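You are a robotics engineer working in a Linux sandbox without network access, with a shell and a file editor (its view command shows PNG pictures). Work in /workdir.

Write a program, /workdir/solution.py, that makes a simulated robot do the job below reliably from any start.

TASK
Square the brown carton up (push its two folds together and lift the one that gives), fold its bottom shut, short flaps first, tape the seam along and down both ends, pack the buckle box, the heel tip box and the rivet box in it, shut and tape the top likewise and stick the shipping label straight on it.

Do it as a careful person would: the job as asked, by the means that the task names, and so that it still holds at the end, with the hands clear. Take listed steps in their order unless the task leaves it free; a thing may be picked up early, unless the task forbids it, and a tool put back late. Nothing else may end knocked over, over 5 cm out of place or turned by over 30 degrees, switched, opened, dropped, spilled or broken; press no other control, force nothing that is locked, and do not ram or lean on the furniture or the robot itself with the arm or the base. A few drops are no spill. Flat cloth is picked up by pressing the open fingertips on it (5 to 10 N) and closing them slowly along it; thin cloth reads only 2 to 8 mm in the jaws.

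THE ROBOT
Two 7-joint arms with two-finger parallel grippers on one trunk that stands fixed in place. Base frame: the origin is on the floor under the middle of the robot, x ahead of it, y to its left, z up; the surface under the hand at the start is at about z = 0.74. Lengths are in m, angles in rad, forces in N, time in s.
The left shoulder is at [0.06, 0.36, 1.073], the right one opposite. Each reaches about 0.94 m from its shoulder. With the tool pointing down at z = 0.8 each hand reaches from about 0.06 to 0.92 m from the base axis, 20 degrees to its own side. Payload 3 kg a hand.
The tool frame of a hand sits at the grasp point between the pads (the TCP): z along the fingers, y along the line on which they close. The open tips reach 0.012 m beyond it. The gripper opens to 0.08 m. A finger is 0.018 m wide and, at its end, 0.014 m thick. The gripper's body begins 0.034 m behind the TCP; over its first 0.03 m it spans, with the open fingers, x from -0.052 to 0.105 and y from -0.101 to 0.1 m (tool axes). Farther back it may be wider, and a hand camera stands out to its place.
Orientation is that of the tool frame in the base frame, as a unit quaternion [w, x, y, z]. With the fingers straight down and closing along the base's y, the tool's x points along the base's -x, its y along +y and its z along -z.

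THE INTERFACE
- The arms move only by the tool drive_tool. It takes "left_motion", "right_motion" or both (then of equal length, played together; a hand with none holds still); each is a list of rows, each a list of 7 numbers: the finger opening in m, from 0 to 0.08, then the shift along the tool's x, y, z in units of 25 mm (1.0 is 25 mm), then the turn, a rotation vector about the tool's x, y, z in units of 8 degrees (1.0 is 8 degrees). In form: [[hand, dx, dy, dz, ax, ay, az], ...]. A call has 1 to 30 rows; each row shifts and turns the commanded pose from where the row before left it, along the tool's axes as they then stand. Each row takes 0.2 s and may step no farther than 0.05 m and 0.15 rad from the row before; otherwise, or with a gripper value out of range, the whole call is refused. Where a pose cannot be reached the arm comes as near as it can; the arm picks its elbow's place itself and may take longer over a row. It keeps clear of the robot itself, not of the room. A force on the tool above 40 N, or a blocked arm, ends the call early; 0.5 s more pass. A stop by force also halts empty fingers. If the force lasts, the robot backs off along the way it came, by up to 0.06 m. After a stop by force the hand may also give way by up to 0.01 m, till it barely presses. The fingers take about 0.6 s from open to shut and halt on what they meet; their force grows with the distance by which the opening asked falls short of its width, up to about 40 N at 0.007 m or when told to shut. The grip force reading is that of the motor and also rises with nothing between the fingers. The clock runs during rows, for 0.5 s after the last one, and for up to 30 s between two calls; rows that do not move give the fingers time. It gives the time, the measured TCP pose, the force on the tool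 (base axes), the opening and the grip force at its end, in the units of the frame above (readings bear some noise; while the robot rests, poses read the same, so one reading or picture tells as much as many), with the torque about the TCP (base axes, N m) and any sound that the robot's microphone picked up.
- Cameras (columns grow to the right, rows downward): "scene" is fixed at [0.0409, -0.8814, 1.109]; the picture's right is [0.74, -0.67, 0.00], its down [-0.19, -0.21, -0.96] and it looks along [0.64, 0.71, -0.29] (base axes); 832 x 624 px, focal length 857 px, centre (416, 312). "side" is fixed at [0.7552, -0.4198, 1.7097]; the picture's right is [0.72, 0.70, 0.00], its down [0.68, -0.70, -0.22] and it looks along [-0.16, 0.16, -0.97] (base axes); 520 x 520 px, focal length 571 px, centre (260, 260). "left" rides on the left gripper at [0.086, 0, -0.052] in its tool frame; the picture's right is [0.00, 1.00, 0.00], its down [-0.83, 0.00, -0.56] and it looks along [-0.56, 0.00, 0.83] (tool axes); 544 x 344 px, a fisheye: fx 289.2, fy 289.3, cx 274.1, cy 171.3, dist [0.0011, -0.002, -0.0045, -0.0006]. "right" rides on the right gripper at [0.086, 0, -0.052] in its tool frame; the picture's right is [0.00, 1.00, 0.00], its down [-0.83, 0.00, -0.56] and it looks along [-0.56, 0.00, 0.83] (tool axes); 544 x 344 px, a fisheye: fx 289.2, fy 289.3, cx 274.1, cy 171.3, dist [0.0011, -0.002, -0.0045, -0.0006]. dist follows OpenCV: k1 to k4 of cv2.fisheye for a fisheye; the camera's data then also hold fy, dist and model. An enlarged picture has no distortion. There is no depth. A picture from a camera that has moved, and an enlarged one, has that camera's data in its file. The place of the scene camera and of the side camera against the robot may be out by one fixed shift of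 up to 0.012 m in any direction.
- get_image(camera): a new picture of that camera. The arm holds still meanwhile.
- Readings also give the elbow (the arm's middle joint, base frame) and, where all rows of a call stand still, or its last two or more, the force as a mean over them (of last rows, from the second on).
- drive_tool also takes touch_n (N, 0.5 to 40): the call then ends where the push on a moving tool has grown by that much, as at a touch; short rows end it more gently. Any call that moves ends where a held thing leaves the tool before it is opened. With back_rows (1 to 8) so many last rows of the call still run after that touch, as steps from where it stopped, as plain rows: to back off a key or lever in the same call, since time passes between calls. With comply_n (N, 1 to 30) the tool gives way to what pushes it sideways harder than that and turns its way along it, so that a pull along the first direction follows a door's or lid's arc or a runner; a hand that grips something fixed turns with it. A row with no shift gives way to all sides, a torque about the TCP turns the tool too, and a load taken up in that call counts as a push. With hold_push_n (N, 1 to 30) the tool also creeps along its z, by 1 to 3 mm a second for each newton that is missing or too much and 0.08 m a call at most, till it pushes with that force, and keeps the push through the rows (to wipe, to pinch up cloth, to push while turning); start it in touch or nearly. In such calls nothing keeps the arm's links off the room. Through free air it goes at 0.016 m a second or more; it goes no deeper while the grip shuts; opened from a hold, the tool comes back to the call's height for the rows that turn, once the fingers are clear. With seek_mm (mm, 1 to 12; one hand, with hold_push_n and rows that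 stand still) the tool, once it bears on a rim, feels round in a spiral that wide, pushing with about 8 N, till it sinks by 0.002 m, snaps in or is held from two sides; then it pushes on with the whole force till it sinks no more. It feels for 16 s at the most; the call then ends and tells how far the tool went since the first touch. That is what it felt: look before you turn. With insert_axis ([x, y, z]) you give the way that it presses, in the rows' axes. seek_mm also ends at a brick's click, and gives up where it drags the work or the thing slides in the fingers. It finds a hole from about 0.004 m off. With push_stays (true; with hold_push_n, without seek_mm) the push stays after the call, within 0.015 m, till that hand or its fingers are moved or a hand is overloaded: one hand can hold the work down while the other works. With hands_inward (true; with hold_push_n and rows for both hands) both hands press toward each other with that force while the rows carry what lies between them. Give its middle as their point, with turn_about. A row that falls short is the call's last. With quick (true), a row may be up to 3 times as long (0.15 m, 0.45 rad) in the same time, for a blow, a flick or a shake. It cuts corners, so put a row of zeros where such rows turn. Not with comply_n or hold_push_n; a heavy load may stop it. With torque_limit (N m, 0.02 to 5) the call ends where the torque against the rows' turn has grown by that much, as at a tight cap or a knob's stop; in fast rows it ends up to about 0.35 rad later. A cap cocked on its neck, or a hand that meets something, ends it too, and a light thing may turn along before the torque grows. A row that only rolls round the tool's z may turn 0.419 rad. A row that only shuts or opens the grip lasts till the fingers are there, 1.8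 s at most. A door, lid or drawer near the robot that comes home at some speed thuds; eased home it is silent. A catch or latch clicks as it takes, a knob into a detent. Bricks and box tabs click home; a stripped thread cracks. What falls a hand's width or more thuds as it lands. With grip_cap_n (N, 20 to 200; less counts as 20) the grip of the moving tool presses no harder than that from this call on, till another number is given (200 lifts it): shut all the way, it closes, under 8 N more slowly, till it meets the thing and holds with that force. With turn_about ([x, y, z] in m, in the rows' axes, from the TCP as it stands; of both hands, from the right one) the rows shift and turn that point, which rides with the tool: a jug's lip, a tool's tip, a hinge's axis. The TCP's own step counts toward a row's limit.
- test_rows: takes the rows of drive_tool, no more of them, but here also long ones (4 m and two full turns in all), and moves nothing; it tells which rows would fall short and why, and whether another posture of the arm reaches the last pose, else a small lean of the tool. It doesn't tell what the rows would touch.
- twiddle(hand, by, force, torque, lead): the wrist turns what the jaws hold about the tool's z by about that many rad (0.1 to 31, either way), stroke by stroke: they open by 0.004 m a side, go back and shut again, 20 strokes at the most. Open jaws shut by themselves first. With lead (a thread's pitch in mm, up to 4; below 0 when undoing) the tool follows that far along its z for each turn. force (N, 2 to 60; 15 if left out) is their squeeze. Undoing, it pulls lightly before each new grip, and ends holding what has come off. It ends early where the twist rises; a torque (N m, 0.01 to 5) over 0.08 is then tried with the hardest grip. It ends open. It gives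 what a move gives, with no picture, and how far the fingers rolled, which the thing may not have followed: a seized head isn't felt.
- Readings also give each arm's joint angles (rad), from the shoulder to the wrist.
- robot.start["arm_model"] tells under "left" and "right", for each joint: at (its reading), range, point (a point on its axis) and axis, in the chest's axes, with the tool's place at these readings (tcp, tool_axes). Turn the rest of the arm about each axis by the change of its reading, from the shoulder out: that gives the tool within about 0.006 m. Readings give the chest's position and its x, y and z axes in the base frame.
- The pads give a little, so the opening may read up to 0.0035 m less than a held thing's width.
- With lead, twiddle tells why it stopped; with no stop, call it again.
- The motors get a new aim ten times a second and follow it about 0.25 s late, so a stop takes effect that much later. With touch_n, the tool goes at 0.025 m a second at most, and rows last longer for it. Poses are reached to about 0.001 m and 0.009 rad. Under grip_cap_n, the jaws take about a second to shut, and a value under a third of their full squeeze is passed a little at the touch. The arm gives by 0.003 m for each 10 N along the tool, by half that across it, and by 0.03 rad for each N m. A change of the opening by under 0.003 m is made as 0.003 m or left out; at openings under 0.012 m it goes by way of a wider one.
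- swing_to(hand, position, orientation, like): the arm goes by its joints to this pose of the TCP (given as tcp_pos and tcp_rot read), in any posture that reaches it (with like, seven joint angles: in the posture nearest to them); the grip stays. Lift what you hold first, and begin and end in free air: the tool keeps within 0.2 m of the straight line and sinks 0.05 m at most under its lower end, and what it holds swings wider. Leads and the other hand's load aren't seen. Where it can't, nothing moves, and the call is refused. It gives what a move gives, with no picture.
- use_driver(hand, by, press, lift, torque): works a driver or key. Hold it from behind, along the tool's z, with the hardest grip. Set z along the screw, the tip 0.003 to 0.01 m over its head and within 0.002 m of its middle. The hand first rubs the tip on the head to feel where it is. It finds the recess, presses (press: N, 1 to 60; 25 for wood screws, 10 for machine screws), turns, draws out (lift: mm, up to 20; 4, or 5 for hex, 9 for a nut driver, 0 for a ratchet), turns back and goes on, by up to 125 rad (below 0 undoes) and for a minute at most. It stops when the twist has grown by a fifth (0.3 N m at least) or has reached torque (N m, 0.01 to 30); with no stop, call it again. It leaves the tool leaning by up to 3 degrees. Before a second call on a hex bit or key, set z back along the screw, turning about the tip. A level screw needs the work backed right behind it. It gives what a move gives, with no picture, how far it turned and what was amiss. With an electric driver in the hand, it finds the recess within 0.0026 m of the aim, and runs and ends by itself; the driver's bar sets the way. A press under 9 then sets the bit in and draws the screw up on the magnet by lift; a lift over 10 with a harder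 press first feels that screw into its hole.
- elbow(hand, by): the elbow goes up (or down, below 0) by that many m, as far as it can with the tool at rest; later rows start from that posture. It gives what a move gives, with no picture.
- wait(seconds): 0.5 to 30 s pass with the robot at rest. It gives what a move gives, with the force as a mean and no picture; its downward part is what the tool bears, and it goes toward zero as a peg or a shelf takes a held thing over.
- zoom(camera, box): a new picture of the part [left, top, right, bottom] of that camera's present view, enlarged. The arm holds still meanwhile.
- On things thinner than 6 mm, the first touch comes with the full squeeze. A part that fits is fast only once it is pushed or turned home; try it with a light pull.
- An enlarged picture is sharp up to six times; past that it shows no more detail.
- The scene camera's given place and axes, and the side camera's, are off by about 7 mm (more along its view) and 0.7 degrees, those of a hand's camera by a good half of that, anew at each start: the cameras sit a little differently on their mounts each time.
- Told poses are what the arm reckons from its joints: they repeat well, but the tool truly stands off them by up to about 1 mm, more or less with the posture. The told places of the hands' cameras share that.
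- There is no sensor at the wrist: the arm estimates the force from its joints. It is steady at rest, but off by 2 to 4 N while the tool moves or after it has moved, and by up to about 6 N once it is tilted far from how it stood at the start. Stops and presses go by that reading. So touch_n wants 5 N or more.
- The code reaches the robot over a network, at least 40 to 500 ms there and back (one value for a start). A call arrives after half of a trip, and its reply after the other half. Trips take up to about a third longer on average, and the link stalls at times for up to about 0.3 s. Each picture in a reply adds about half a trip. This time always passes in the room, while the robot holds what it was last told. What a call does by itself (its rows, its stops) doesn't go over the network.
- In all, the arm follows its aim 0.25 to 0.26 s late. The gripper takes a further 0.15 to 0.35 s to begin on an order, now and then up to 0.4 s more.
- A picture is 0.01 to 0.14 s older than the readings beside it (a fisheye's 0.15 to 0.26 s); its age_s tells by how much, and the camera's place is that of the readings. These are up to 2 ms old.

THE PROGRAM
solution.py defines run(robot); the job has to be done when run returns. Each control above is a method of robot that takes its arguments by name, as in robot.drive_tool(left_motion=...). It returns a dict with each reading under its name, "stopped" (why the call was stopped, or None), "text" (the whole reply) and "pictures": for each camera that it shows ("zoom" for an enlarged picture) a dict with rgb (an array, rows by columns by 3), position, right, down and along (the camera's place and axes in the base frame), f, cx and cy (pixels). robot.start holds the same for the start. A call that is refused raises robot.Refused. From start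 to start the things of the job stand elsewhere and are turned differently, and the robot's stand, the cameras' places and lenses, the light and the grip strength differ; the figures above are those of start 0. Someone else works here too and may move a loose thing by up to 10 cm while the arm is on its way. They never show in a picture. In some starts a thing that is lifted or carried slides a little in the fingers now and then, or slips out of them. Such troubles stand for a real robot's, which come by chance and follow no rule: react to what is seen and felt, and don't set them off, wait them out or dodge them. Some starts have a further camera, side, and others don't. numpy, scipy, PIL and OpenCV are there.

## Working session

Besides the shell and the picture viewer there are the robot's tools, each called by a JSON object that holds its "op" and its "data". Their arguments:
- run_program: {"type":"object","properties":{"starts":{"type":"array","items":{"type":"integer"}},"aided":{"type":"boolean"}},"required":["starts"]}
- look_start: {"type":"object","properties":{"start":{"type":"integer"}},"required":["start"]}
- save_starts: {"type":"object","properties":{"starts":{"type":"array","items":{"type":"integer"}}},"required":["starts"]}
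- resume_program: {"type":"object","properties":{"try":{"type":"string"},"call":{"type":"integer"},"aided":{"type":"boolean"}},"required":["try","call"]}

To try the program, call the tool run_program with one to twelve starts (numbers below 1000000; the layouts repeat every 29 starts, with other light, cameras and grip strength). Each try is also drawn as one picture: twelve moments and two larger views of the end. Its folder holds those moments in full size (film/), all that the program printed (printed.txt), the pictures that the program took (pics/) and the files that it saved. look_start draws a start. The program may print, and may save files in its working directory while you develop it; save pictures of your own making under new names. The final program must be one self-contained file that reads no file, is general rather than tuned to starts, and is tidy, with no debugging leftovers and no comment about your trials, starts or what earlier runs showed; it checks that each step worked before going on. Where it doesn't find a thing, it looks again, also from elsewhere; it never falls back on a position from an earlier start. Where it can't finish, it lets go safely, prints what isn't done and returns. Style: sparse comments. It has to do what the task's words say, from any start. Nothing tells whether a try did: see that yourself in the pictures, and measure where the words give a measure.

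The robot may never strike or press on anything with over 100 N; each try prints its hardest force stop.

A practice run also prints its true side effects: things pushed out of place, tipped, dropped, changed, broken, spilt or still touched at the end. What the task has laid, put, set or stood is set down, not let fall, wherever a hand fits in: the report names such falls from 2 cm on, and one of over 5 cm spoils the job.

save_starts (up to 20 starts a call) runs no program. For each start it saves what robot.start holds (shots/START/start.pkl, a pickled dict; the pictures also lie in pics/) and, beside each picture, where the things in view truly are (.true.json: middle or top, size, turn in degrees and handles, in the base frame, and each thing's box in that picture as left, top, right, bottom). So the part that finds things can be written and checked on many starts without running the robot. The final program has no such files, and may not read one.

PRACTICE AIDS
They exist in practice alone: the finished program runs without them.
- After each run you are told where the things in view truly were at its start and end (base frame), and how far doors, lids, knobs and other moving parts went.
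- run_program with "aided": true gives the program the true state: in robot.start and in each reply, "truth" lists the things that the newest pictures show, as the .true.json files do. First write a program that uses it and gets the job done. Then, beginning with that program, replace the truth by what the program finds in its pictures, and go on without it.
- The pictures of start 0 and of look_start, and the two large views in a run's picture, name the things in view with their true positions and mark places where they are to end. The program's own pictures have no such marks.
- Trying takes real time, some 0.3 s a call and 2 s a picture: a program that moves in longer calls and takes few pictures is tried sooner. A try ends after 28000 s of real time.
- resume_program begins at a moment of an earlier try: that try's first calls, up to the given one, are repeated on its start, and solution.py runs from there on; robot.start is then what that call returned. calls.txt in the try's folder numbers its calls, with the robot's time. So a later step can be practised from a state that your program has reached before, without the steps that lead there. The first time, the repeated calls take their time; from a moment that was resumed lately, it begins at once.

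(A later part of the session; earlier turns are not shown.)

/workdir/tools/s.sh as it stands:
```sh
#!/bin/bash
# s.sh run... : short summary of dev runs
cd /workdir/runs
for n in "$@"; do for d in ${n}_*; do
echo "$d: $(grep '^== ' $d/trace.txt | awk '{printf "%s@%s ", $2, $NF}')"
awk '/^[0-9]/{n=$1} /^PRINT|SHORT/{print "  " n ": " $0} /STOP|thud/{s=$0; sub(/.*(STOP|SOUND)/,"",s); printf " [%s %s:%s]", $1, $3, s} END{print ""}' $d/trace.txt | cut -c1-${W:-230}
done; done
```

{"op": "run_program", "data": {"starts": [10,24,1,11,12,14], "aided": true}}

```text
start 10: the program ran to its end; ended at 993 s after 507 calls; force stops 0; side effects: none; picture: runs/071_start10/film.png
truly, at the start (base frame, m): brown carton middle [0.545, -0.255, 0.742], turned -90.0 degrees; buckle box middle [0.514, -0.026, 0.766], turned -170.0 degrees; brown carton inside top [0.502, -0.255, 0.818], turned -90.0 degrees; heel tip box middle [0.499, 0.06, 0.767], turned -170.0 degrees; rivet box middle [0.484, 0.143, 0.764], turned -170.0 degrees; shipping label middle [0.682, -0.01, 0.815], turned -90.0 degrees; order board middle [0.509, 0.059, 0.744], turned 100.0 degrees; brown carton back bottom flap middle [0.458, -0.405, 0.751], turned to 0.0 degrees (shut 90.0, open 0.0); brown carton right bottom flap middle [0.462, -0.435, 0.744], turned to -0.0 degrees (shut 90.0, open 0.0); label feeder middle [0.72, -0.01, 0.777], turned -90.0 degrees; brown carton front bottom flap middle [0.458, -0.255, 0.742], turned to 0.0 degrees (shut 90.0, open 0.0); brown carton back wall middle [0.545, -0.405, 0.751], turned to 178.0 degrees (shut 90.0, open 0.0); brown carton left bottom flap middle [0.462, -0.225, 0.748], turned to 0.0 degrees (shut 90.0, open 0.0); brown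 carton right wall middle [0.545, -0.435, 0.744], turned to 2.0 degrees (shut 90.0, open 0.0); brown carton left wall middle [0.545, -0.225, 0.748], turned to 2.0 degrees (shut 90.0, open 0.0); brown carton back top flap middle [0.631, -0.405, 0.751], turned to 0.0 degrees (shut 90.0, open 0.0)
truly, at the end (base frame, m): brown carton middle [0.597, -0.279, 0.79], turned -170.0 degrees; buckle box middle [0.581, -0.206, 0.761], turned 99.0 degrees; brown carton inside top [0.584, -0.204, 0.748], turned -170.0 degrees; heel tip box middle [0.637, -0.198, 0.766], turned 99.0 degrees; rivet box middle [0.527, -0.215, 0.763], turned 100.0 degrees; shipping label middle [0.575, -0.166, 0.84], turned -80.0 degrees; brown carton back top flap middle [0.577, -0.166, 0.838], turned to 90.3 degrees (shut 90.0, open 0.0); red tape gun middle [0.57, -0.633, 0.769], turned 0.0 degrees; brown carton right top flap middle [0.516, -0.215, 0.834], turned to 90.0 degrees (shut 90.0, open 0.0); brown carton back wall middle [0.57, -0.128, 0.79], turned to 90.2 degrees (shut 90.0, open 0.0); brown carton left top flap middle [0.651, -0.192, 0.834], turned to 90.0 degrees (shut 90.0, open 0.0); brown carton front top flap middle [0.59, -0.242, 0.838], turned to 90.2 degrees (shut 90.0, open 0.0); brown carton right wall middle [0.478, -0.222, 0.79], turned to 89.8 degrees (shut 90.0, open 0.0); brown carton left wall middle [0.689, -0.185, 0.79], turned to 89.8 degrees (shut 90.0, open 0.0); brown carton back bottom flap middle [0.577, -0.166, 0.742], turned to 90.0 degrees (shut 90.0, open 0.0); order board middle [0.509, 0.059, 0.744], turned 100.0 degrees
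truly, parts that move: brown carton back bottom flap turns from 90 (shut) to 0 (open) degrees: 0 at the start, -2.1 to 90.3 on the way, 90 at the end; brown carton right bottom flap turns from 90 (shut) to 0 (open) degrees: -0 at the start, -0 to 109.6 on the way, 89.7 at the end; brown carton front bottom flap turns from 90 (shut) to 0 (open) degrees: 0 at the start, -0.5 to 90.3 on the way, 90 at the end; brown carton back wall turns from 90 (shut) to 0 (open) degrees: 178 at the start, 45.6 to 178 on the way, 90.2 at the end; brown carton left bottom flap turns from 90 (shut) to 0 (open) degrees: 0 at the start, 0 to 112.7 on the way, 89.7 at the end; brown carton right wall turns from 90 (shut) to 0 (open) degrees: 2 at the start, 2 to 134.4 on the way, 89.8 at the end; brown carton left wall turns from 90 (shut) to 0 (open) degrees: 2 at the start, 2 to 134.4 on the way, 89.8 at the end; brown carton back top flap turns from 90 (shut) to 0 (open) degrees: 0 at the start, -0.5 to 90.3 on the way, 90.3 at the end
Trying again: the roller is caught
Trying again: the roller is caught

start 24: the program ran to its end; ended at 798 s after 371 calls; force stops 0; side effects: none; picture: runs/071_start24/film.png
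truly, at the start (base frame, m): brown carton middle [0.644, -0.294, 0.742], turned -56.0 degrees; buckle box middle [0.589, 0.022, 0.766], turned 169.0 degrees; brown carton inside top [0.61, -0.318, 0.818], turned -56.0 degrees; heel tip box middle [0.607, 0.109, 0.767], turned 169.0 degrees; rivet box middle [0.623, 0.191, 0.764], turned 169.0 degrees; shipping label middle [0.777, -0.017, 0.815], turned -112.0 degrees; brown carton left bottom flap middle [0.559, -0.316, 0.748], turned to 0.0 degrees (shut 90.0, open 0.0); brown carton front bottom flap middle [0.573, -0.343, 0.742], turned to 0.0 degrees (shut 90.0, open 0.0); brown carton left wall middle [0.627, -0.27, 0.748], turned to 2.0 degrees (shut 90.0, open 0.0); brown carton back bottom flap middle [0.658, -0.467, 0.751], turned to 0.0 degrees (shut 90.0, open 0.0); brown carton left top flap middle [0.695, -0.223, 0.748], turned to 0.0 degrees (shut 90.0, open 0.0); brown carton front top flap middle [0.716, -0.246, 0.742], turned to 0.0 degrees (shut 90.0, open 0.0); order board middle [0.616, 0.104, 0.744], turned 79.0 degrees; brown carton right bottom flap middle [0.678, -0.49, 0.744], turned to -0.0 degrees (shut 90.0, open 0.0); brown carton back wall middle [0.729, -0.418, 0.751], turned to 178.0 degrees (shut 90.0, open 0.0); brown carton right wall middle [0.746, -0.443, 0.744], turned to 2.0 degrees (shut 90.0, open 0.0)
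truly, at the end (base frame, m): brown carton middle [0.593, -0.275, 0.79], turned -171.0 degrees; buckle box middle [0.58, -0.196, 0.761], turned 100.0 degrees; brown carton inside top [0.58, -0.2, 0.748], turned -171.0 degrees; heel tip box middle [0.634, -0.189, 0.766], turned 99.0 degrees; rivet box middle [0.505, -0.213, 0.763], turned 104.0 degrees; shipping label middle [0.777, -0.017, 0.815], turned -112.0 degrees; red tape gun middle [0.585, -0.684, 0.769], turned 7.0 degrees; order board middle [0.616, 0.104, 0.744], turned 79.0 degrees; brown carton back top flap middle [0.573, -0.161, 0.838], turned to 90.0 degrees (shut 90.0, open 0.0); brown carton back wall middle [0.567, -0.124, 0.79], turned to 90.5 degrees (shut 90.0, open 0.0); brown carton right top flap middle [0.512, -0.21, 0.834], turned to 89.7 degrees (shut 90.0, open 0.0); brown carton left top flap middle [0.647, -0.189, 0.834], turned to 89.7 degrees (shut 90.0, open 0.0); brown carton right wall middle [0.474, -0.217, 0.79], turned to 89.5 degrees (shut 90.0, open 0.0)
truly, parts that move: brown carton left bottom flap turns from 90 (shut) to 0 (open) degrees: 0 at the start, 0 to 107.3 on the way, 89.7 at the end; brown carton front bottom flap turns from 90 (shut) to 0 (open) degrees: 0 at the start, -0.3 to 90.3 on the way, 90 at the end; brown carton left wall turns from 90 (shut) to 0 (open) degrees: 2 at the start, 2 to 134.5 on the way, 89.5 at the end; brown carton back bottom flap turns from 90 (shut) to 0 (open) degrees: 0 at the start, -2 to 90.3 on the way, 90 at the end; brown carton left top flap turns from 90 (shut) to 0 (open) degrees: 0 at the start, -3.7 to 111.9 on the way, 89.7 at the end; brown carton front top flap turns from 90 (shut) to 0 (open) degrees: 0 at the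 start, -0.2 to 90.3 on the way, 90 at the end; brown carton right bottom flap turns from 90 (shut) to 0 (open) degrees: -0 at the start, -0 to 114.9 on the way, 89.7 at the end; brown carton back wall turns from 90 (shut) to 0 (open) degrees: 178 at the start, 45.5 to 178 on the way, 90.5 at the end
Trying again: the roller is caught
FAILED 8 tape_shut: Slipped('a held thing slipped out') at tape_shut:1432 attempt:1007 let_go:1023 put_gun:982 one:208 move:176 play:193

start 1: the program ran to its end; ended at 1136 s after 584 calls; force stops 0; side effects: none; picture: runs/071_start1/film.png
truly, at the start (base frame, m): brown carton middle [0.535, -0.223, 0.742], turned -100.0 degrees; buckle box middle [0.441, -0.003, 0.766], turned 143.0 degrees; brown carton inside top [0.493, -0.216, 0.818], turned -100.0 degrees; heel tip box middle [0.494, 0.066, 0.767], turned 143.0 degrees; rivet box middle [0.545, 0.133, 0.764], turned 143.0 degrees; shipping label middle [0.678, 0.031, 0.815], turned -88.0 degrees; order board middle [0.5, 0.058, 0.744], turned 53.0 degrees; label feeder middle [0.716, 0.032, 0.777], turned -88.0 degrees; brown carton back wall middle [0.509, -0.371, 0.751], turned to 178.0 degrees (shut 90.0, open 0.0); brown carton left wall middle [0.54, -0.193, 0.748], turned to 2.0 degrees (shut 90.0, open 0.0); brown carton back top flap middle [0.594, -0.386, 0.751], turned to 0.0 degrees (shut 90.0, open 0.0); brown carton left top flap middle [0.621, -0.208, 0.748], turned to 0.0 degrees (shut 90.0, open 0.0); brown carton front top flap middle [0.62, -0.238, 0.742], turned to 0.0 degrees (shut 90.0, open 0.0); brown carton back bottom flap middle [0.424, -0.356, 0.751], turned to 0.0 degrees (shut 90.0, open 0.0); brown carton left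 bottom flap middle [0.459, -0.179, 0.748], turned to 0.0 degrees (shut 90.0, open 0.0); brown carton front bottom flap middle [0.45, -0.208, 0.742], turned to 0.0 degrees (shut 90.0, open 0.0)
truly, at the end (base frame, m): brown carton middle [0.601, -0.25, 0.79], turned -166.0 degrees; buckle box middle [0.571, -0.183, 0.764], turned 77.0 degrees; brown carton inside top [0.583, -0.175, 0.748], turned -166.0 degrees; heel tip box middle [0.666, -0.155, 0.771], turned 105.0 degrees; rivet box middle [0.497, -0.194, 0.77], turned 103.0 degrees; shipping label middle [0.574, -0.137, 0.84], turned -76.0 degrees; brown carton back top flap middle [0.574, -0.138, 0.838], turned to 90.3 degrees (shut 90.0, open 0.0); red tape gun middle [0.529, -0.58, 0.769], turned -2.0 degrees; brown carton right top flap middle [0.516, -0.192, 0.834], turned to 90.0 degrees (shut 90.0, open 0.0); brown carton back wall middle [0.565, -0.101, 0.79], turned to 90.0 degrees (shut 90.0, open 0.0); brown carton left top flap middle [0.65, -0.159, 0.834], turned to 90.0 degrees (shut 90.0, open 0.0); brown carton front top flap middle [0.592, -0.213, 0.838], turned to 90.2 degrees (shut 90.0, open 0.0); brown carton right wall middle [0.479, -0.201, 0.79], turned to 90.0 degrees (shut 90.0, open 0.0); brown carton left wall middle [0.687, -0.15, 0.79], turned to 90.0 degrees (shut 90.0, open 0.0); brown carton back bottom flap middle [0.574, -0.138, 0.742], turned to 90.0 degrees (shut 90.0, open 0.0); order board middle [0.533, 0.077, 0.744], turned 67.0 degrees
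truly, parts that move: brown carton back wall turns from 90 (shut) to 0 (open) degrees: 178 at the start, 45.5 to 178 on the way, 90 at the end; brown carton left wall turns from 90 (shut) to 0 (open) degrees: 2 at the start, 2 to 134.5 on the way, 90 at the end; brown carton back top flap turns from 90 (shut) to 0 (open) degrees: 0 at the start, -1 to 90.3 on the way, 90.3 at the end; brown carton left top flap turns from 90 (shut) to 0 (open) degrees: 0 at the start, -3.6 to 112.7 on the way, 90 at the end; brown carton front top flap turns from 90 (shut) to 0 (open) degrees: 0 at the start, -0.5 to 90.3 on the way, 90.2 at the end; brown carton back bottom flap turns from 90 (shut) to 0 (open) degrees: 0 at the start, -2.1 to 90.3 on the way, 90 at the end; brown carton left bottom flap turns from 90 (shut) to 0 (open) degrees: 0 at the start, 0 to 111 on the way, 89.7 at the end; brown carton front bottom flap turns from 90 (shut) to 0 (open) degrees: 0 at the start, -0.9 to 90.3 on the way, 90 at the end
Trying again: the roller is caught
Trying again: an arm fell short
Trying again: the roller is caught
Trying again: the flap was missed
Trying again: the flap was missed
Trying again: the roller is caught
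Trying again: the flap was missed

start 11: the program ran to its end; ended at 955 s after 442 calls; force stops 0; side effects: none; picture: runs/071_start11/film.png
truly, at the start (base frame, m): brown carton middle [0.672, -0.234, 0.742], turned -112.0 degrees; buckle box middle [0.693, 0.083, 0.766], turned -113.0 degrees; brown carton inside top [0.633, -0.218, 0.818], turned -112.0 degrees; heel tip box middle [0.612, 0.118, 0.767], turned -113.0 degrees; rivet box middle [0.535, 0.151, 0.764], turned -113.0 degrees; shipping label middle [0.816, -0.004, 0.815], turned -73.0 degrees; brown carton back bottom flap middle [0.537, -0.341, 0.751], turned to 0.0 degrees (shut 90.0, open 0.0); brown carton right bottom flap middle [0.529, -0.37, 0.744], turned to -0.0 degrees (shut 90.0, open 0.0); order board middle [0.619, 0.126, 0.744], turned 157.0 degrees; brown carton back wall middle [0.617, -0.373, 0.751], turned to 178.0 degrees (shut 90.0, open 0.0); brown carton front bottom flap middle [0.592, -0.202, 0.742], turned to 0.0 degrees (shut 90.0, open 0.0); brown carton left bottom flap middle [0.607, -0.175, 0.748], turned to 0.0 degrees (shut 90.0, open 0.0); brown carton back top flap middle [0.697, -0.405, 0.751], turned to 0.0 degrees (shut 90.0, open 0.0); brown carton left wall middle [0.683, -0.206, 0.748], turned to 2.0 degrees (shut 90.0, open 0.0); brown carton front top flap middle [0.752, -0.266, 0.742], turned to 0.0 degrees (shut 90.0, open 0.0); brown carton left top flap middle [0.76, -0.236, 0.748], turned to 0.0 degrees (shut 90.0, open 0.0)
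truly, at the end (base frame, m): brown carton middle [0.599, -0.25, 0.79], turned -167.0 degrees; buckle box middle [0.577, -0.178, 0.761], turned -77.0 degrees; brown carton inside top [0.581, -0.175, 0.748], turned -167.0 degrees; heel tip box middle [0.636, -0.162, 0.766], turned -77.0 degrees; rivet box middle [0.527, -0.187, 0.763], turned -77.0 degrees; shipping label middle [0.573, -0.134, 0.84], turned -76.0 degrees; brown carton back top flap middle [0.572, -0.137, 0.838], turned to 90.3 degrees (shut 90.0, open 0.0); red tape gun middle [0.652, -0.646, 0.769], turned 17.0 degrees; brown carton right top flap middle [0.514, -0.191, 0.834], turned to 90.0 degrees (shut 90.0, open 0.0); brown carton back wall middle [0.563, -0.1, 0.79], turned to 90.3 degrees (shut 90.0, open 0.0); brown carton left top flap middle [0.648, -0.159, 0.834], turned to 90.0 degrees (shut 90.0, open 0.0); brown carton front top flap middle [0.59, -0.212, 0.838], turned to 90.2 degrees (shut 90.0, open 0.0); brown carton right wall middle [0.477, -0.199, 0.79], turned to 89.7 degrees (shut 90.0, open 0.0); brown carton left wall middle [0.685, -0.15, 0.79], turned to 89.7 degrees (shut 90.0, open 0.0); brown carton back bottom flap middle [0.572, -0.137, 0.742], turned to 90.0 degrees (shut 90.0, open 0.0); brown carton left bottom flap middle [0.648, -0.159, 0.745], turned to 89.7 degrees (shut 90.0, open 0.0)
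truly, parts that move: brown carton back bottom flap turns from 90 (shut) to 0 (open) degrees: 0 at the start, -2.1 to 90.3 on the way, 90 at the end; brown carton right bottom flap turns from 90 (shut) to 0 (open) degrees: -0 at the start, -0 to 114.1 on the way, 89.7 at the end; brown carton back wall turns from 90 (shut) to 0 (open) degrees: 178 at the start, 45.1 to 178 on the way, 90.3 at the end; brown carton front bottom flap turns from 90 (shut) to 0 (open) degrees: 0 at the start, -0.5 to 90.3 on the way, 90 at the end; brown carton left bottom flap turns from 90 (shut) to 0 (open) degrees: 0 at the start, 0 to 108 on the way, 89.7 at the end; brown carton back top flap turns from 90 (shut) to 0 (open) degrees: 0 at the start, -0.5 to 90.3 on the way, 90.3 at the end; brown carton left wall turns from 90 (shut) to 0 (open) degrees: 2 at the start, 2 to 134.9 on the way, 89.7 at the end; brown carton front top flap turns from 90 (shut) to 0 (open) degrees: 0 at the start, -0.4 to 90.3 on the way, 90.2 at the end
Trying again: the roller is caught

start 12: the program ran to its end; ended at 404 s after 212 calls; force stops 0; side effects: none; picture: runs/071_start12/film.png
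truly, at the start (base frame, m): brown carton middle [0.556, -0.243, 0.742], turned -87.0 degrees; buckle box middle [0.54, 0.187, 0.766], turned 23.0 degrees; brown carton inside top [0.514, -0.245, 0.818], turned -87.0 degrees; heel tip box middle [0.575, 0.106, 0.767], turned 23.0 degrees; rivet box middle [0.608, 0.029, 0.764], turned 23.0 degrees; shipping label middle [0.748, 0.014, 0.815], turned -91.0 degrees; brown carton back bottom flap middle [0.478, -0.397, 0.751], turned to 0.0 degrees (shut 90.0, open 0.0); brown carton front bottom flap middle [0.47, -0.247, 0.742], turned to 0.0 degrees (shut 90.0, open 0.0); brown carton left bottom flap middle [0.472, -0.217, 0.748], turned to 0.0 degrees (shut 90.0, open 0.0); brown carton back wall middle [0.564, -0.392, 0.751], turned to 178.0 degrees (shut 90.0, open 0.0); brown carton left wall middle [0.555, -0.212, 0.748], turned to 2.0 degrees (shut 90.0, open 0.0); order board middle [0.564, 0.105, 0.744], turned -67.0 degrees; brown carton right bottom flap middle [0.483, -0.427, 0.744], turned to -0.0 degrees (shut 90.0, open 0.0); brown carton right wall middle [0.566, -0.423, 0.744], turned to 2.0 degrees (shut 90.0, open 0.0); label feeder middle [0.786, 0.013, 0.777], turned -91.0 degrees; brown carton back top flap middle [0.65, -0.388, 0.751], turned to 0.0 degrees (shut 90.0, open 0.0)
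truly, at the end (base frame, m): brown carton middle [0.594, -0.232, 0.864], turned 14.0 degrees; buckle box middle [0.54, 0.187, 0.766], turned 23.0 degrees; brown carton inside top [0.576, -0.157, 0.906], turned 14.0 degrees; heel tip box middle [0.575, 0.106, 0.767], turned 23.0 degrees; rivet box middle [0.607, 0.03, 0.764], turned 23.0 degrees; shipping label middle [0.748, 0.014, 0.815], turned -91.0 degrees; brown carton left bottom flap middle [0.51, -0.173, 0.908], turned to 90.0 degrees (shut 90.0, open 0.0); brown carton right bottom flap middle [0.643, -0.14, 0.908], turned to 90.0 degrees (shut 90.0, open 0.0); brown carton front bottom flap middle [0.585, -0.194, 0.912], turned to 90.3 degrees (shut 90.0, open 0.0); brown carton back bottom flap middle [0.568, -0.119, 0.912], turned to 90.3 degrees (shut 90.0, open 0.0); brown carton left wall middle [0.473, -0.182, 0.864], turned to 89.6 degrees (shut 90.0, open 0.0); brown carton right wall middle [0.68, -0.131, 0.864], turned to 89.6 degrees (shut 90.0, open 0.0); brown carton back wall middle [0.559, -0.082, 0.864], turned to 90.4 degrees (shut 90.0, open 0.0); brown carton left top flap middle [0.473, -0.182, 0.782], turned to 0.0 degrees (shut 90.0, open 0.0); carton leaflet middle [0.945, -0.346, 0.873], turned -86.0 degrees; red tape gun middle [0.695, -0.053, 0.797], turned -61.0 degrees
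truly, parts that move: brown carton back bottom flap turns from 90 (shut) to 0 (open) degrees: 0 at the start, -2 to 90.3 on the way, 90.3 at the end; brown carton front bottom flap turns from 90 (shut) to 0 (open) degrees: 0 at the start, -0.6 to 90.4 on the way, 90.3 at the end; brown carton left bottom flap turns from 90 (shut) to 0 (open) degrees: 0 at the start, 0 to 107.5 on the way, 90 at the end; brown carton back wall turns from 90 (shut) to 0 (open) degrees: 178 at the start, 45.2 to 178 on the way, 90.4 at the end; brown carton left wall turns from 90 (shut) to 0 (open) degrees: 2 at the start, 2 to 134.8 on the way, 89.6 at the end; brown carton right bottom flap turns from 90 (shut) to 0 (open) degrees: -0 at the start, -0 to 114 on the way, 90 at the end; brown carton right wall turns from 90 (shut) to 0 (open) degrees: 2 at the start, 2 to 134.8 on the way, 89.6 at the end; brown carton back top flap turns from 90 (shut) to 0 (open) degrees: 0 at the start, -0.4 to 10.9 on the way, 1 at the end
Trying again: a held thing slipped out
Trying again: the tape gun was not found
FAILED 4 tape_shut: Trouble('the tape would not stick') at tape_shut:1433

start 14: the program ran to its end; ended at 810 s after 380 calls; force stops 0; side effects: none; picture: runs/071_start14/film.png
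truly, at the start (base frame, m): brown carton middle [0.611, -0.153, 0.742], turned -70.0 degrees; buckle box middle [0.487, 0.2, 0.766], turned 94.0 degrees; brown carton inside top [0.572, -0.167, 0.818], turned -70.0 degrees; heel tip box middle [0.575, 0.206, 0.767], turned 94.0 degrees; rivet box middle [0.659, 0.213, 0.764], turned 94.0 degrees; shipping label middle [0.808, 0.078, 0.815], turned -104.0 degrees; brown carton back bottom flap middle [0.58, -0.323, 0.751], turned to 0.0 degrees (shut 90.0, open 0.0); brown carton front bottom flap middle [0.53, -0.182, 0.742], turned to 0.0 degrees (shut 90.0, open 0.0); brown carton left bottom flap middle [0.523, -0.152, 0.748], turned to 0.0 degrees (shut 90.0, open 0.0); brown carton right bottom flap middle [0.594, -0.35, 0.744], turned to -0.0 degrees (shut 90.0, open 0.0); brown carton back wall middle [0.661, -0.294, 0.751], turned to 178.0 degrees (shut 90.0, open 0.0); brown carton left wall middle [0.601, -0.124, 0.748], turned to 2.0 degrees (shut 90.0, open 0.0); brown carton right wall middle [0.672, -0.323, 0.744], turned to 2.0 degrees (shut 90.0, open 0.0); order board middle [0.573, 0.196, 0.744], turned 4.0 degrees; brown carton back top flap middle [0.743, -0.265, 0.751], turned to 0.0 degrees (shut 90.0, open 0.0); brown carton front top flap middle [0.693, -0.124, 0.742], turned to 0.0 degrees (shut 90.0, open 0.0)
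truly, at the end (base frame, m): brown carton middle [0.599, -0.245, 0.79], turned -167.0 degrees; buckle box middle [0.583, -0.171, 0.761], turned 103.0 degrees; brown carton inside top [0.582, -0.17, 0.748], turned -167.0 degrees; heel tip box middle [0.637, -0.159, 0.766], turned 103.0 degrees; rivet box middle [0.53, -0.183, 0.763], turned 103.0 degrees; shipping label middle [0.57, -0.133, 0.84], turned -77.0 degrees; brown carton back top flap middle [0.573, -0.132, 0.838], turned to 90.3 degrees (shut 90.0, open 0.0); red tape gun middle [0.673, -0.617, 0.769], turned 21.0 degrees; brown carton right top flap middle [0.515, -0.185, 0.834], turned to 90.0 degrees (shut 90.0, open 0.0); brown carton back wall middle [0.565, -0.095, 0.79], turned to 90.3 degrees (shut 90.0, open 0.0); brown carton left top flap middle [0.649, -0.155, 0.834], turned to 90.0 degrees (shut 90.0, open 0.0); brown carton front top flap middle [0.591, -0.208, 0.838], turned to 90.2 degrees (shut 90.0, open 0.0); brown carton right wall middle [0.478, -0.194, 0.79], turned to 89.7 degrees (shut 90.0, open 0.0); brown carton left wall middle [0.686, -0.146, 0.79], turned to 89.7 degrees (shut 90.0, open 0.0); brown carton back bottom flap middle [0.573, -0.132, 0.742], turned to 90.0 degrees (shut 90.0, open 0.0); brown carton left bottom flap middle [0.649, -0.155, 0.745], turned to 89.7 degrees (shut 90.0, open 0.0)
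truly, parts that move: brown carton back bottom flap turns from 90 (shut) to 0 (open) degrees: 0 at the start, -2 to 90.3 on the way, 90 at the end; brown carton front bottom flap turns from 90 (shut) to 0 (open) degrees: 0 at the start, -0.8 to 90.3 on the way, 90 at the end; brown carton left bottom flap turns from 90 (shut) to 0 (open) degrees: 0 at the start, 0 to 109.9 on the way, 89.7 at the end; brown carton right bottom flap turns from 90 (shut) to 0 (open) degrees: -0 at the start, -0 to 112.7 on the way, 89.7 at the end; brown carton back wall turns from 90 (shut) to 0 (open) degrees: 178 at the start, 45 to 178 on the way, 90.3 at the end; brown carton left wall turns from 90 (shut) to 0 (open) degrees: 2 at the start, 2 to 135 on the way, 89.7 at the end; brown carton right wall turns from 90 (shut) to 0 (open) degrees: 2 at the start, 2 to 135 on the way, 89.7 at the end; brown carton back top flap turns from 90 (shut) to 0 (open) degrees: 0 at the start, -0.4 to 90.3 on the way, 90.3 at the end
```

```bash
cd /workdir && ls && wc -l src/*.py && tools/s.sh 071 | head -80
```

```text
__pycache__
build.sh
dev
pics
runs
shots
solution.py
src
start0
tools
v
  277 src/a_core.py
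  233 src/b_sight.py
  147 src/c_things.py
   74 src/d_poses.py
  113 src/d_tape.py
  180 src/e_job.py
  259 src/f_square.py
  151 src/g_shut.py
  149 src/h_pack.py
 1583 total
071_start1: 0@0 1@6 2@54 3@76 4@116 5@229 6@251 7@325 8@365 9@560 10@582 end@584 
  39:    SHORT left h: row 1[[0.574, 0.67, 0.291, 1.339, -0.192, 1.159, -1.121]]
 [71 upend:1204: row 4 (left hand): the force on the tool changed by as much as was ask]  154: PRINT Trying again: the roller is caught
  271:    SHORT left h: row 4 (row 4: the arm is stretched; short by 0.008 m and 0.122 rad)[[0.73, 1.164, 0.581, 0.476, -0.412, 1.646, 0.585]]
  271: PRINT Trying again: an arm fell short
 [272 let_go:1017: heard: thud]  273:    SHORT left h: row 1 (row 1: the arm is stretched; short by 0.007 m and 0.0 rad)[[0.757, 1.192, 0.562, 0.398, -0.403, 1.681, 0.571]]
  274:    SHORT left h: row 1 (row 1: the arm is stretched; short by 0.018 m and 0.0 rad)[[0.738, 1.148, 0.557, 0.464, -0.387, 1.665, 0.579]]
  278:    SHORT left h: row 1[[0.634, 0.487, 0.304, 1.508, -0.126, 1.068, -0.272]]
  400: PRINT Trying again: the roller is caught
  417: PRINT Trying again: the flap was missed
  428: PRINT Trying again: the flap was missed
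  473: PRINT Trying again: the roller is caught
 [480 put_gun:983: row 5 (right hand): the force on the tool changed by as much as was as]  490: PRINT Trying again: the flap was missed

071_start10: 0@0 1@6 2@54 3@76 4@116 5@185 6@207 7@281 8@321 9@482 10@505 end@507 
  39:    SHORT left h: row 1[[0.634, 0.782, 0.293, 1.148, -0.216, 1.243, -1.093]]
 [201 upend:1204: row 4 (left hand): the force on the tool changed by as much as was ask]  207:    SHORT left h: row 1[[-0.141, 0.302, 1.107, 1.758, -0.257, 1.155, -0.194]]
  211:    SHORT left h: row 1[[0.372, 0.319, 0.552, 1.799, -0.154, 0.977, -0.244]]
 [229 put_in:1478: heard: thud] [251 put_in:1478: heard: thud]  256:    SHORT right : row 1[[0.103, -0.387, -0.237, 2.552, 0.019, 0.946, -1.356]]
 [274 put_in:1478: heard: thud]  359: PRINT Trying again: the roller is caught
  408: PRINT Trying again: the roller is caught

071_start11: 0@0 1@6 2@37 3@59 4@99 5@164 6@186 7@260 8@302 9@418 10@440 end@442 
  186:    SHORT left h: row 1[[-1.025, 0.232, 1.831, 2.009, -0.209, 1.108, -0.337]]
 [207 put_in:1478: heard: thud]  212:    SHORT left h: row 1[[-0.431, 0.236, 1.229, 2.056, -0.225, 0.927, -0.318]]
 [230 put_in:1478: heard: thud]  235:    SHORT left h: row 1[[-0.175, 0.175, 0.97, 2.039, -0.126, 0.916, -0.367]]
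 [253 put_in:1478: heard: thud]  282:    SHORT left h: row 1[[-0.216, 0.328, 0.983, 1.913, -0.269, 0.965, -0.344]]
  302:    SHORT left h: row 1[[0.054, 0.241, 0.679, 1.916, -0.126, 0.946, -0.442]]
  340: PRINT Trying again: the roller is caught

071_start12: 0@0 1@6 2@38 3@60 4@100 end@212 
  23:    SHORT left h: row 1[[0.497, 0.663, 0.382, 1.37, -0.253, 1.154, -1.101]]
 [154 put_gun:983: row 5 (right hand): the force on the tool changed by as much as was as] [180 feel:772: heard: thud]  180: PRINT Trying again: a held thing slipped out
  187:    SHORT left h: row 1[[-0.206, 0.283, 1.005, 1.761, -0.213, 1.136, -0.368]]
  194:    SHORT right : row 5 (row 5: the arm would meet the other arm; short by 0.031 m and 0.052 rad)[[0.356, -0.059, -0.291, 2.196, -0.023, 1.061, -0.421]]
  196:    SHORT right : row 1 (row 1: the arm would meet the other arm; short by 0.034 m and 0.122 rad)[[0.354, -0.059, -0.291, 2.197, -0.023, 1.058, -0.421]]
  198:    SHORT right : row 1 (row 1: the arm would meet the other arm; short by 0.043 m and 0.087 rad)[[0.354, -0.059, -0.291, 2.199, -0.023, 1.056, -0.421]]
  200:    SHORT right : row 1 (row 1: the arm would meet the other arm; short by 0.041 m and 0.07 rad)[[0.354, -0.061, -0.291, 2.199, -0.023, 1.056, -0.421]]
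  200: PRINT Trying again: the tape gun was not found
  204:    SHORT left h: row 1 (row 1: the arm would meet the other arm; short by 0.015 m and 0.0 rad)[[0.332, 0.742, 0.705, 1.449, -0.476, 1.141, 1.372]]
  205:    SHORT left h: row 1 (row 1: the arm would meet the other arm; short by 0.042 m and 0.0 rad)[[0.333, 0.744, 0.705, 1.449, -0.476, 1.143, 1.372]]
  209:    SHORT left h: row 1[[-0.358, 0.281, 1.185, 1.798, -0.262, 1.136, -0.358]]
  210: PRINT FAILED 4 tape_shut: Trouble('the tape would not stick') at tape_shut:1433

071_start14: 0@0 1@6 2@37 3@52 4@93 5@154 6@177 7@251 8@291 9@354 10@378 end@380 
  93:    SHORT left h: row 1[[-0.218, 0.234, 0.984, 1.796, -0.161, 1.126, -0.415]]
  177:    SHORT left h: row 1[[-1.019, 0.223, 1.813, 2.004, -0.195, 1.103, -0.347]]
 [198 put_in:1478: heard: thud] [220 put_in:1478: heard: thud]  225:    SHORT left h: row 1[[-0.389, 0.225, 1.175, 2.049, -0.206, 0.922, -0.34]]
 [243 put_in:1478: heard: thud]  248:    SHORT left h: row 1[[-0.145, 0.148, 0.908, 2.053, -0.084, 0.908, -0.424]]
  351:    SHORT left h: row 1[[-0.131, 0.288, 0.881, 1.915, -0.209, 0.956, -0.389]]

071_start24: 0@0 1@6 2@45 3@68 4@108 5@177 6@199 7@275 8@316 end@371 
  68:    SHORT right : row 1[[0.45, -0.485, -0.358, 2.402, -0.077, 1.154, -1.065]]
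  199:    SHORT left h: row 1[[-0.332, 0.182, 1.183, 1.861, -0.143, 1.119, -0.325]]
  203:    SHORT left h: row 1[[-0.073, 0.339, 0.96, 1.89, -0.29, 0.972, -0.222]]
 [221 put_in:1478: heard: thud]  226:    SHORT left h: row 1[[0.049, 0.295, 0.819, 1.892, -0.216, 0.958, -0.269]]
 [244 put_in:1478: heard: thud]  249:    SHORT left h: row 1[[0.033, 0.298, 0.833, 1.894, -0.22, 0.956, -0.271]]
 [267 put_in:1478: heard: thud]  272:    SHORT left h: row 1[[0.014, 0.304, 0.855, 1.894, -0.232, 0.958, -0.262]]
  316:    SHORT left h: row 1[[0.016, 0.337, 0.782, 1.836, -0.229, 0.974, -0.344]]
 [330 pick:969: row 4 (right hand): the held thing left the tool; the commanded pose i]  365: PRINT Trying again: the roller is caught
 [371 put_gun:982: row 20 (right hand): the held thing left the tool; the commanded pose ]  371: PRINT FAILED 8 tape_shut: Slipped('a held thing slipped out') at tape_shut:1432 attempt:1007 let_go:1023 put_gun:982 one:208 move:176
```

```bash
cd /workdir && cat src/a_core.py
```

```text
"""Sets up a flat carton, tapes its bottom, packs three boxes, tapes its top and labels it."""
from collections import namedtuple
from contextlib import suppress

import cv2
import numpy as np
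from scipy.optimize import least_squares
from scipy.spatial.transform import Rotation

X, Y, Z = np.eye(3)
DOWN = np.diag([-1.0, 1.0, -1.0])
TABLE = 0.74
SHOULDER = {'left': np.array([0.06, 0.36, 1.073]), 'right': np.array([0.06, -0.36, 1.073])}
SIDE = {'left': 1, 'right': -1}
USUAL = {'left': [0.6, 0.0, 0.1, 1.9, 0.0, 1.2, -0.1], 'right': [-0.1, 0.0, -0.1, 2.2, 0.0, 1.0, 0.1]}
LENS = np.array([0.086, 0.0, -0.052])
LENS_TILT = 34.0
TIP = 0.012
REACH = 0.7


class Trouble(Exception):
    """A step did not come out as it should."""


class Short(Trouble):
    """An arm has not reached its pose."""


class Slipped(Trouble):
    """A held thing has left the fingers."""


# ---------------------------------------------------------------- geometry

def vec(*a):
    return np.array(a, float)


def unit(v):
    return np.asarray(v, float) / np.linalg.norm(v)


def sin(deg):
    return np.sin(np.radians(deg))


def cos(deg):
    return np.cos(np.radians(deg))


def wrap(deg, period=360):
    return (deg + period / 2) % period - period / 2


def bearing(v):
    return np.degrees(np.arctan2(v[1], v[0]))


def heading(deg):
    return vec(cos(deg), sin(deg), 0)


def at(p, z):
    return vec(p[0], p[1], z)


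def span(a, b):
    return np.linalg.norm(np.subtract(a[:2], b[:2]))


def rot(axis, deg):
    return Rotation.from_rotvec(unit(axis) * np.radians(deg)).as_matrix()


def rotvec(R):
    return Rotation.from_matrix(R).as_rotvec()


def turned(v):
    return Rotation.from_rotvec(v).as_matrix()


def tool(fingers, camera):
    """Tool axes with the fingers along one direction and the camera toward another."""
    z = unit(fingers)
    x = unit(camera - z * (camera @ z))
    return np.column_stack([x, np.cross(z, x), z])


def steps(a, b, size):
    return np.linspace(a, b, int(np.ceil(abs(b - a) / size)) + 1)[1:]


def lean_and_roll(hand, p, R):
    """Splits tool axes into a lean from the vertical and a roll within the wrist's range."""
    axis = np.cross(-Z, R[:, 2])
    size = np.linalg.norm(axis)
    lean = axis * np.arctan2(size, -R[2, 2]) / size if size > 1e-9 else np.zeros(3)
    roll = bearing((turned(-lean) @ R @ DOWN)[:, 0])
    middle = bearing(p - SHOULDER[hand]) - 45 * SIDE[hand]
    return lean, middle + wrap(roll - middle)


# ---------------------------------------------------------------- arms

Pose = namedtuple('Pose', 'p R w step about', defaults=(None, None, None, 0.048, np.zeros(3)))
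Pose.__doc__ = 'A way point: place, axes, opening, length of a row, and the point of the tool that moves straight.'
STILL = [Pose()] * 3


def stretch(hand, pose):
    """How far the arm is stretched in a pose, as the wrist's distance from the shoulder."""
    z = pose.R[:, 2]
    arm = pose.p - 0.207 * z - SHOULDER[hand]
    return np.hypot(arm @ z, np.linalg.norm(np.cross(arm, z)) - 0.088)


class Arms:
    """Plays way points on the two arms and keeps their latest readings."""

    def __init__(self, robot):
        self.robot = robot
        self.reply = robot.start
        self.aim = {h: Pose(*self.pose(h), min(self.width(h), 0.08)) for h in SIDE}

    def pose(self, hand):
        w, x, y, z = self.reply[hand + '_tcp_rot']
        return np.array(self.reply[hand + '_tcp_pos']), Rotation.from_quat([x, y, z, w]).as_matrix()

    def width(self, hand):
        return self.reply[hand + '_width']

    def force(self, hand):
        return np.array(self.reply[hand + '_contact_force'])

    def torque(self, hand):
        return np.array(self.reply[hand + '_ft_torque'])

    def heard(self, sound):
        return any(line.startswith('heard') and sound in line for line in self.reply['text'].splitlines())

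    def wait(self, seconds):
        self.reply = self.robot.wait(seconds=seconds)

    @staticmethod
    def leg(hand, a, b):
        """The way from pose a to pose b as a function of its fraction, and the rows that it takes."""
        lean_a, roll_a = lean_and_roll(hand, a.p, a.R)
        lean_b, roll_b = lean_and_roll(hand, b.p, b.R)
        if abs(wrap(roll_b - roll_a)) < 30:
            roll_b = roll_a + wrap(roll_b - roll_a)

        def way(f):
            R = turned(lean_a + (lean_b - lean_a) * f) @ rot(Z, roll_a + (roll_b - roll_a) * f) @ DOWN
            return Pose((a.p + a.R @ b.about) * (1 - f) + (b.p + b.R @ b.about) * f - R @ b.about, R, b.w)

        pairs = [(way(f), way(f + 0.01)) for f in (0, 0.25, 0.5, 0.75, 0.99)]
        rows = max(max(np.linalg.norm(q.p - p.p) / b.step, np.linalg.norm(rotvec(p.R.T @ q.R)) / 0.14) for p, q in pairs)
        return way, max(1, int(np.ceil(rows * 100 - 1e-6)))

    def move(self, left=(), right=(), **options):
        """Takes each hand through its way points, leg by leg together. Returns why it stopped, if it did."""
        plans = {h: [way] if isinstance(way, Pose) else list(way) for h, way in zip(SIDE, (left, right)) if len(way)}
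        rows = {h: [self.aim[h]] for h in plans}
        for k in range(max(map(len, plans.values()))):
            legs = {}
            for h, plan in plans.items():
                last = rows[h][-1]
                goal = plan[k] if k < len(plan) else Pose()
                legs[h] = self.leg(h, last, Pose(*(a if b is None else b for a, b in zip(last, goal))))
            count = max(n for _, n in legs.values())
            for h, (way, _) in legs.items():
                rows[h] += [way((i + 1) / count) for i in range(count)]
        for first in range(0, len(rows[h]) - 1, 30):
            stopped = self.play({h: poses[first:first + 31] for h, poses in rows.items()}, options)
            if stopped:
                return stopped
        return None

    def play(self, rows, options):
        motion = {}
        for h, poses in rows.items():
            motion[h + '_motion'] = [
                [float(b.w), *(a.R.T @ (b.p - a.p) / 0.025).tolist(), *(rotvec(a.R.T @ b.R) / np.radians(8)).tolist()]
                for a, b in zip(poses, poses[1:])]
        self.reply = self.robot.drive_tool(**motion, **options)
        stopped = self.reply['stopped']
        self.aim.update({h: poses[-1] for h, poses in rows.items()})
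        if stopped:
            self.realign(SIDE, 0, 0)
            if 'left the tool' in stopped:
                raise Slipped('a held thing slipped out')
            if 'touch_n' not in options:
                raise Trouble('an arm was blocked')
        elif self.realign(rows, 0.022, 0.12):
            raise Short('an arm fell short')
        return stopped

    def realign(self, hands, distance, angle):
        """Rows are relative, so a hand that is too far off its aim takes its measured pose for it. Tells if any was."""
        off = [h for h in hands if np.linalg.norm(self.lag(h)) >= distance
               or np.linalg.norm(rotvec(self.pose(h)[1].T @ self.aim[h].R)) >= angle]
        self.aim.update({h: Pose(*self.pose(h), self.aim[h].w) for h in off})
        return bool(off)

    def one(self, hand, *way, **options):
        return self.move(**{hand: way}, **options)

    def both(self, way_of, **options):
        return self.move(**{hand: way_of(hand) for hand in SIDE}, **options)

    def shifted(self, hand, by, **more):
        return Pose(self.aim[hand].p + by, **more)

    def lag(self, hand):
        return self.aim[hand].p - self.pose(hand)[0]

    def bear(self, force, **ways):
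        """Pushes each hand on along its way, by two centimetres at the most, till it bears with a force."""
        gone = 0
        while (missing := force + np.mean([self.force(hand) @ way for hand, way in ways.items()])) > 1.5:
            if gone > 0.02:
                raise Trouble('the carton is not where it was seen')
            by = np.clip(0.0005 * missing, 0.0012, 0.004)
            self.move(**{hand: self.shifted(hand, way * by) for hand, way in ways.items()})
            gone += by

    def raise_elbow(self, hand):
        """Brings an elbow that has drifted sideways back up, so that each step begins from a like posture."""
        p, R = self.pose(hand)
        plane = np.cross(p - 0.207 * R[:, 2] - SHOULDER[hand], self.reply[hand + '_elbow'] - SHOULDER[hand])
        if abs(unit(plane)[2]) > 0.3:
            with suppress(self.robot.Refused):
                self.reply = self.robot.elbow(hand=hand, by=0.3)

    def is_wound_up(self, hand):
        ends = np.transpose(self.robot.start['arm_model'][hand]['range'])
        return np.abs(ends - self.reply[hand + '_joint angles']).min() < 0.05

    def swing(self, hand, pose):
        """Takes an arm by its joints to a pose, in its usual posture."""
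        x, y, z, w = Rotation.from_matrix(pose.R).as_quat().tolist()
        with suppress(self.robot.Refused):
            self.reply = self.robot.swing_to(hand=hand, position=pose.p.tolist(), orientation=[w, x, y, z], like=USUAL[hand])

    def pinch(self, hand, force):
        """Shuts the fingers and returns how wide the thing between them is."""
        self.one(hand, Pose(w=0.0), grip_cap_n=force)
        self.one(hand, Pose())
        return self.width(hand)


def view_pose(lens, azimuth, pitch):
    """Tool pose that puts the hand's camera at a place, looking along an azimuth and pitched below level."""
    R = rot(Z, azimuth) @ rot(Y, pitch - 90 + LENS_TILT) @ DOWN
    return Pose(lens - R @ LENS, R)


def view_of(hand, target, distance, azimuth, pitch):
    """A pose for looking at a target, drawn toward the shoulder where the arm would not reach."""
    lens = target - distance * (heading(azimuth) * cos(pitch) - Z * sin(pitch))
    while True:
        sight = target - lens
        pose = view_pose(lens, bearing(sight), bearing((span(target, lens), -sight[2])))
        if stretch(hand, pose) < REACH:
            return pose
        lens = lens + unit(SHOULDER[hand] - lens) * 0.01


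def kept_aside(hand, pose, y):
    """The pose shifted, if need be, so that the hand and wrist stay on their own side of a line."""
    tips = np.array([[x, side, z] for x, side, z in ((0, 0.105, -0.035), (0, 0.105, -0.11), (0.06, 0.06, -0.22))])
    points = pose.p + np.vstack([tips * (a, b, 1) for a in (-1, 1) for b in (-1, 1)]) @ pose.R.T
    return pose._replace(p=pose.p + Y * SIDE[hand] * max(0, 0.035 - np.min((points[:, 1] - y) * SIDE[hand])))
```

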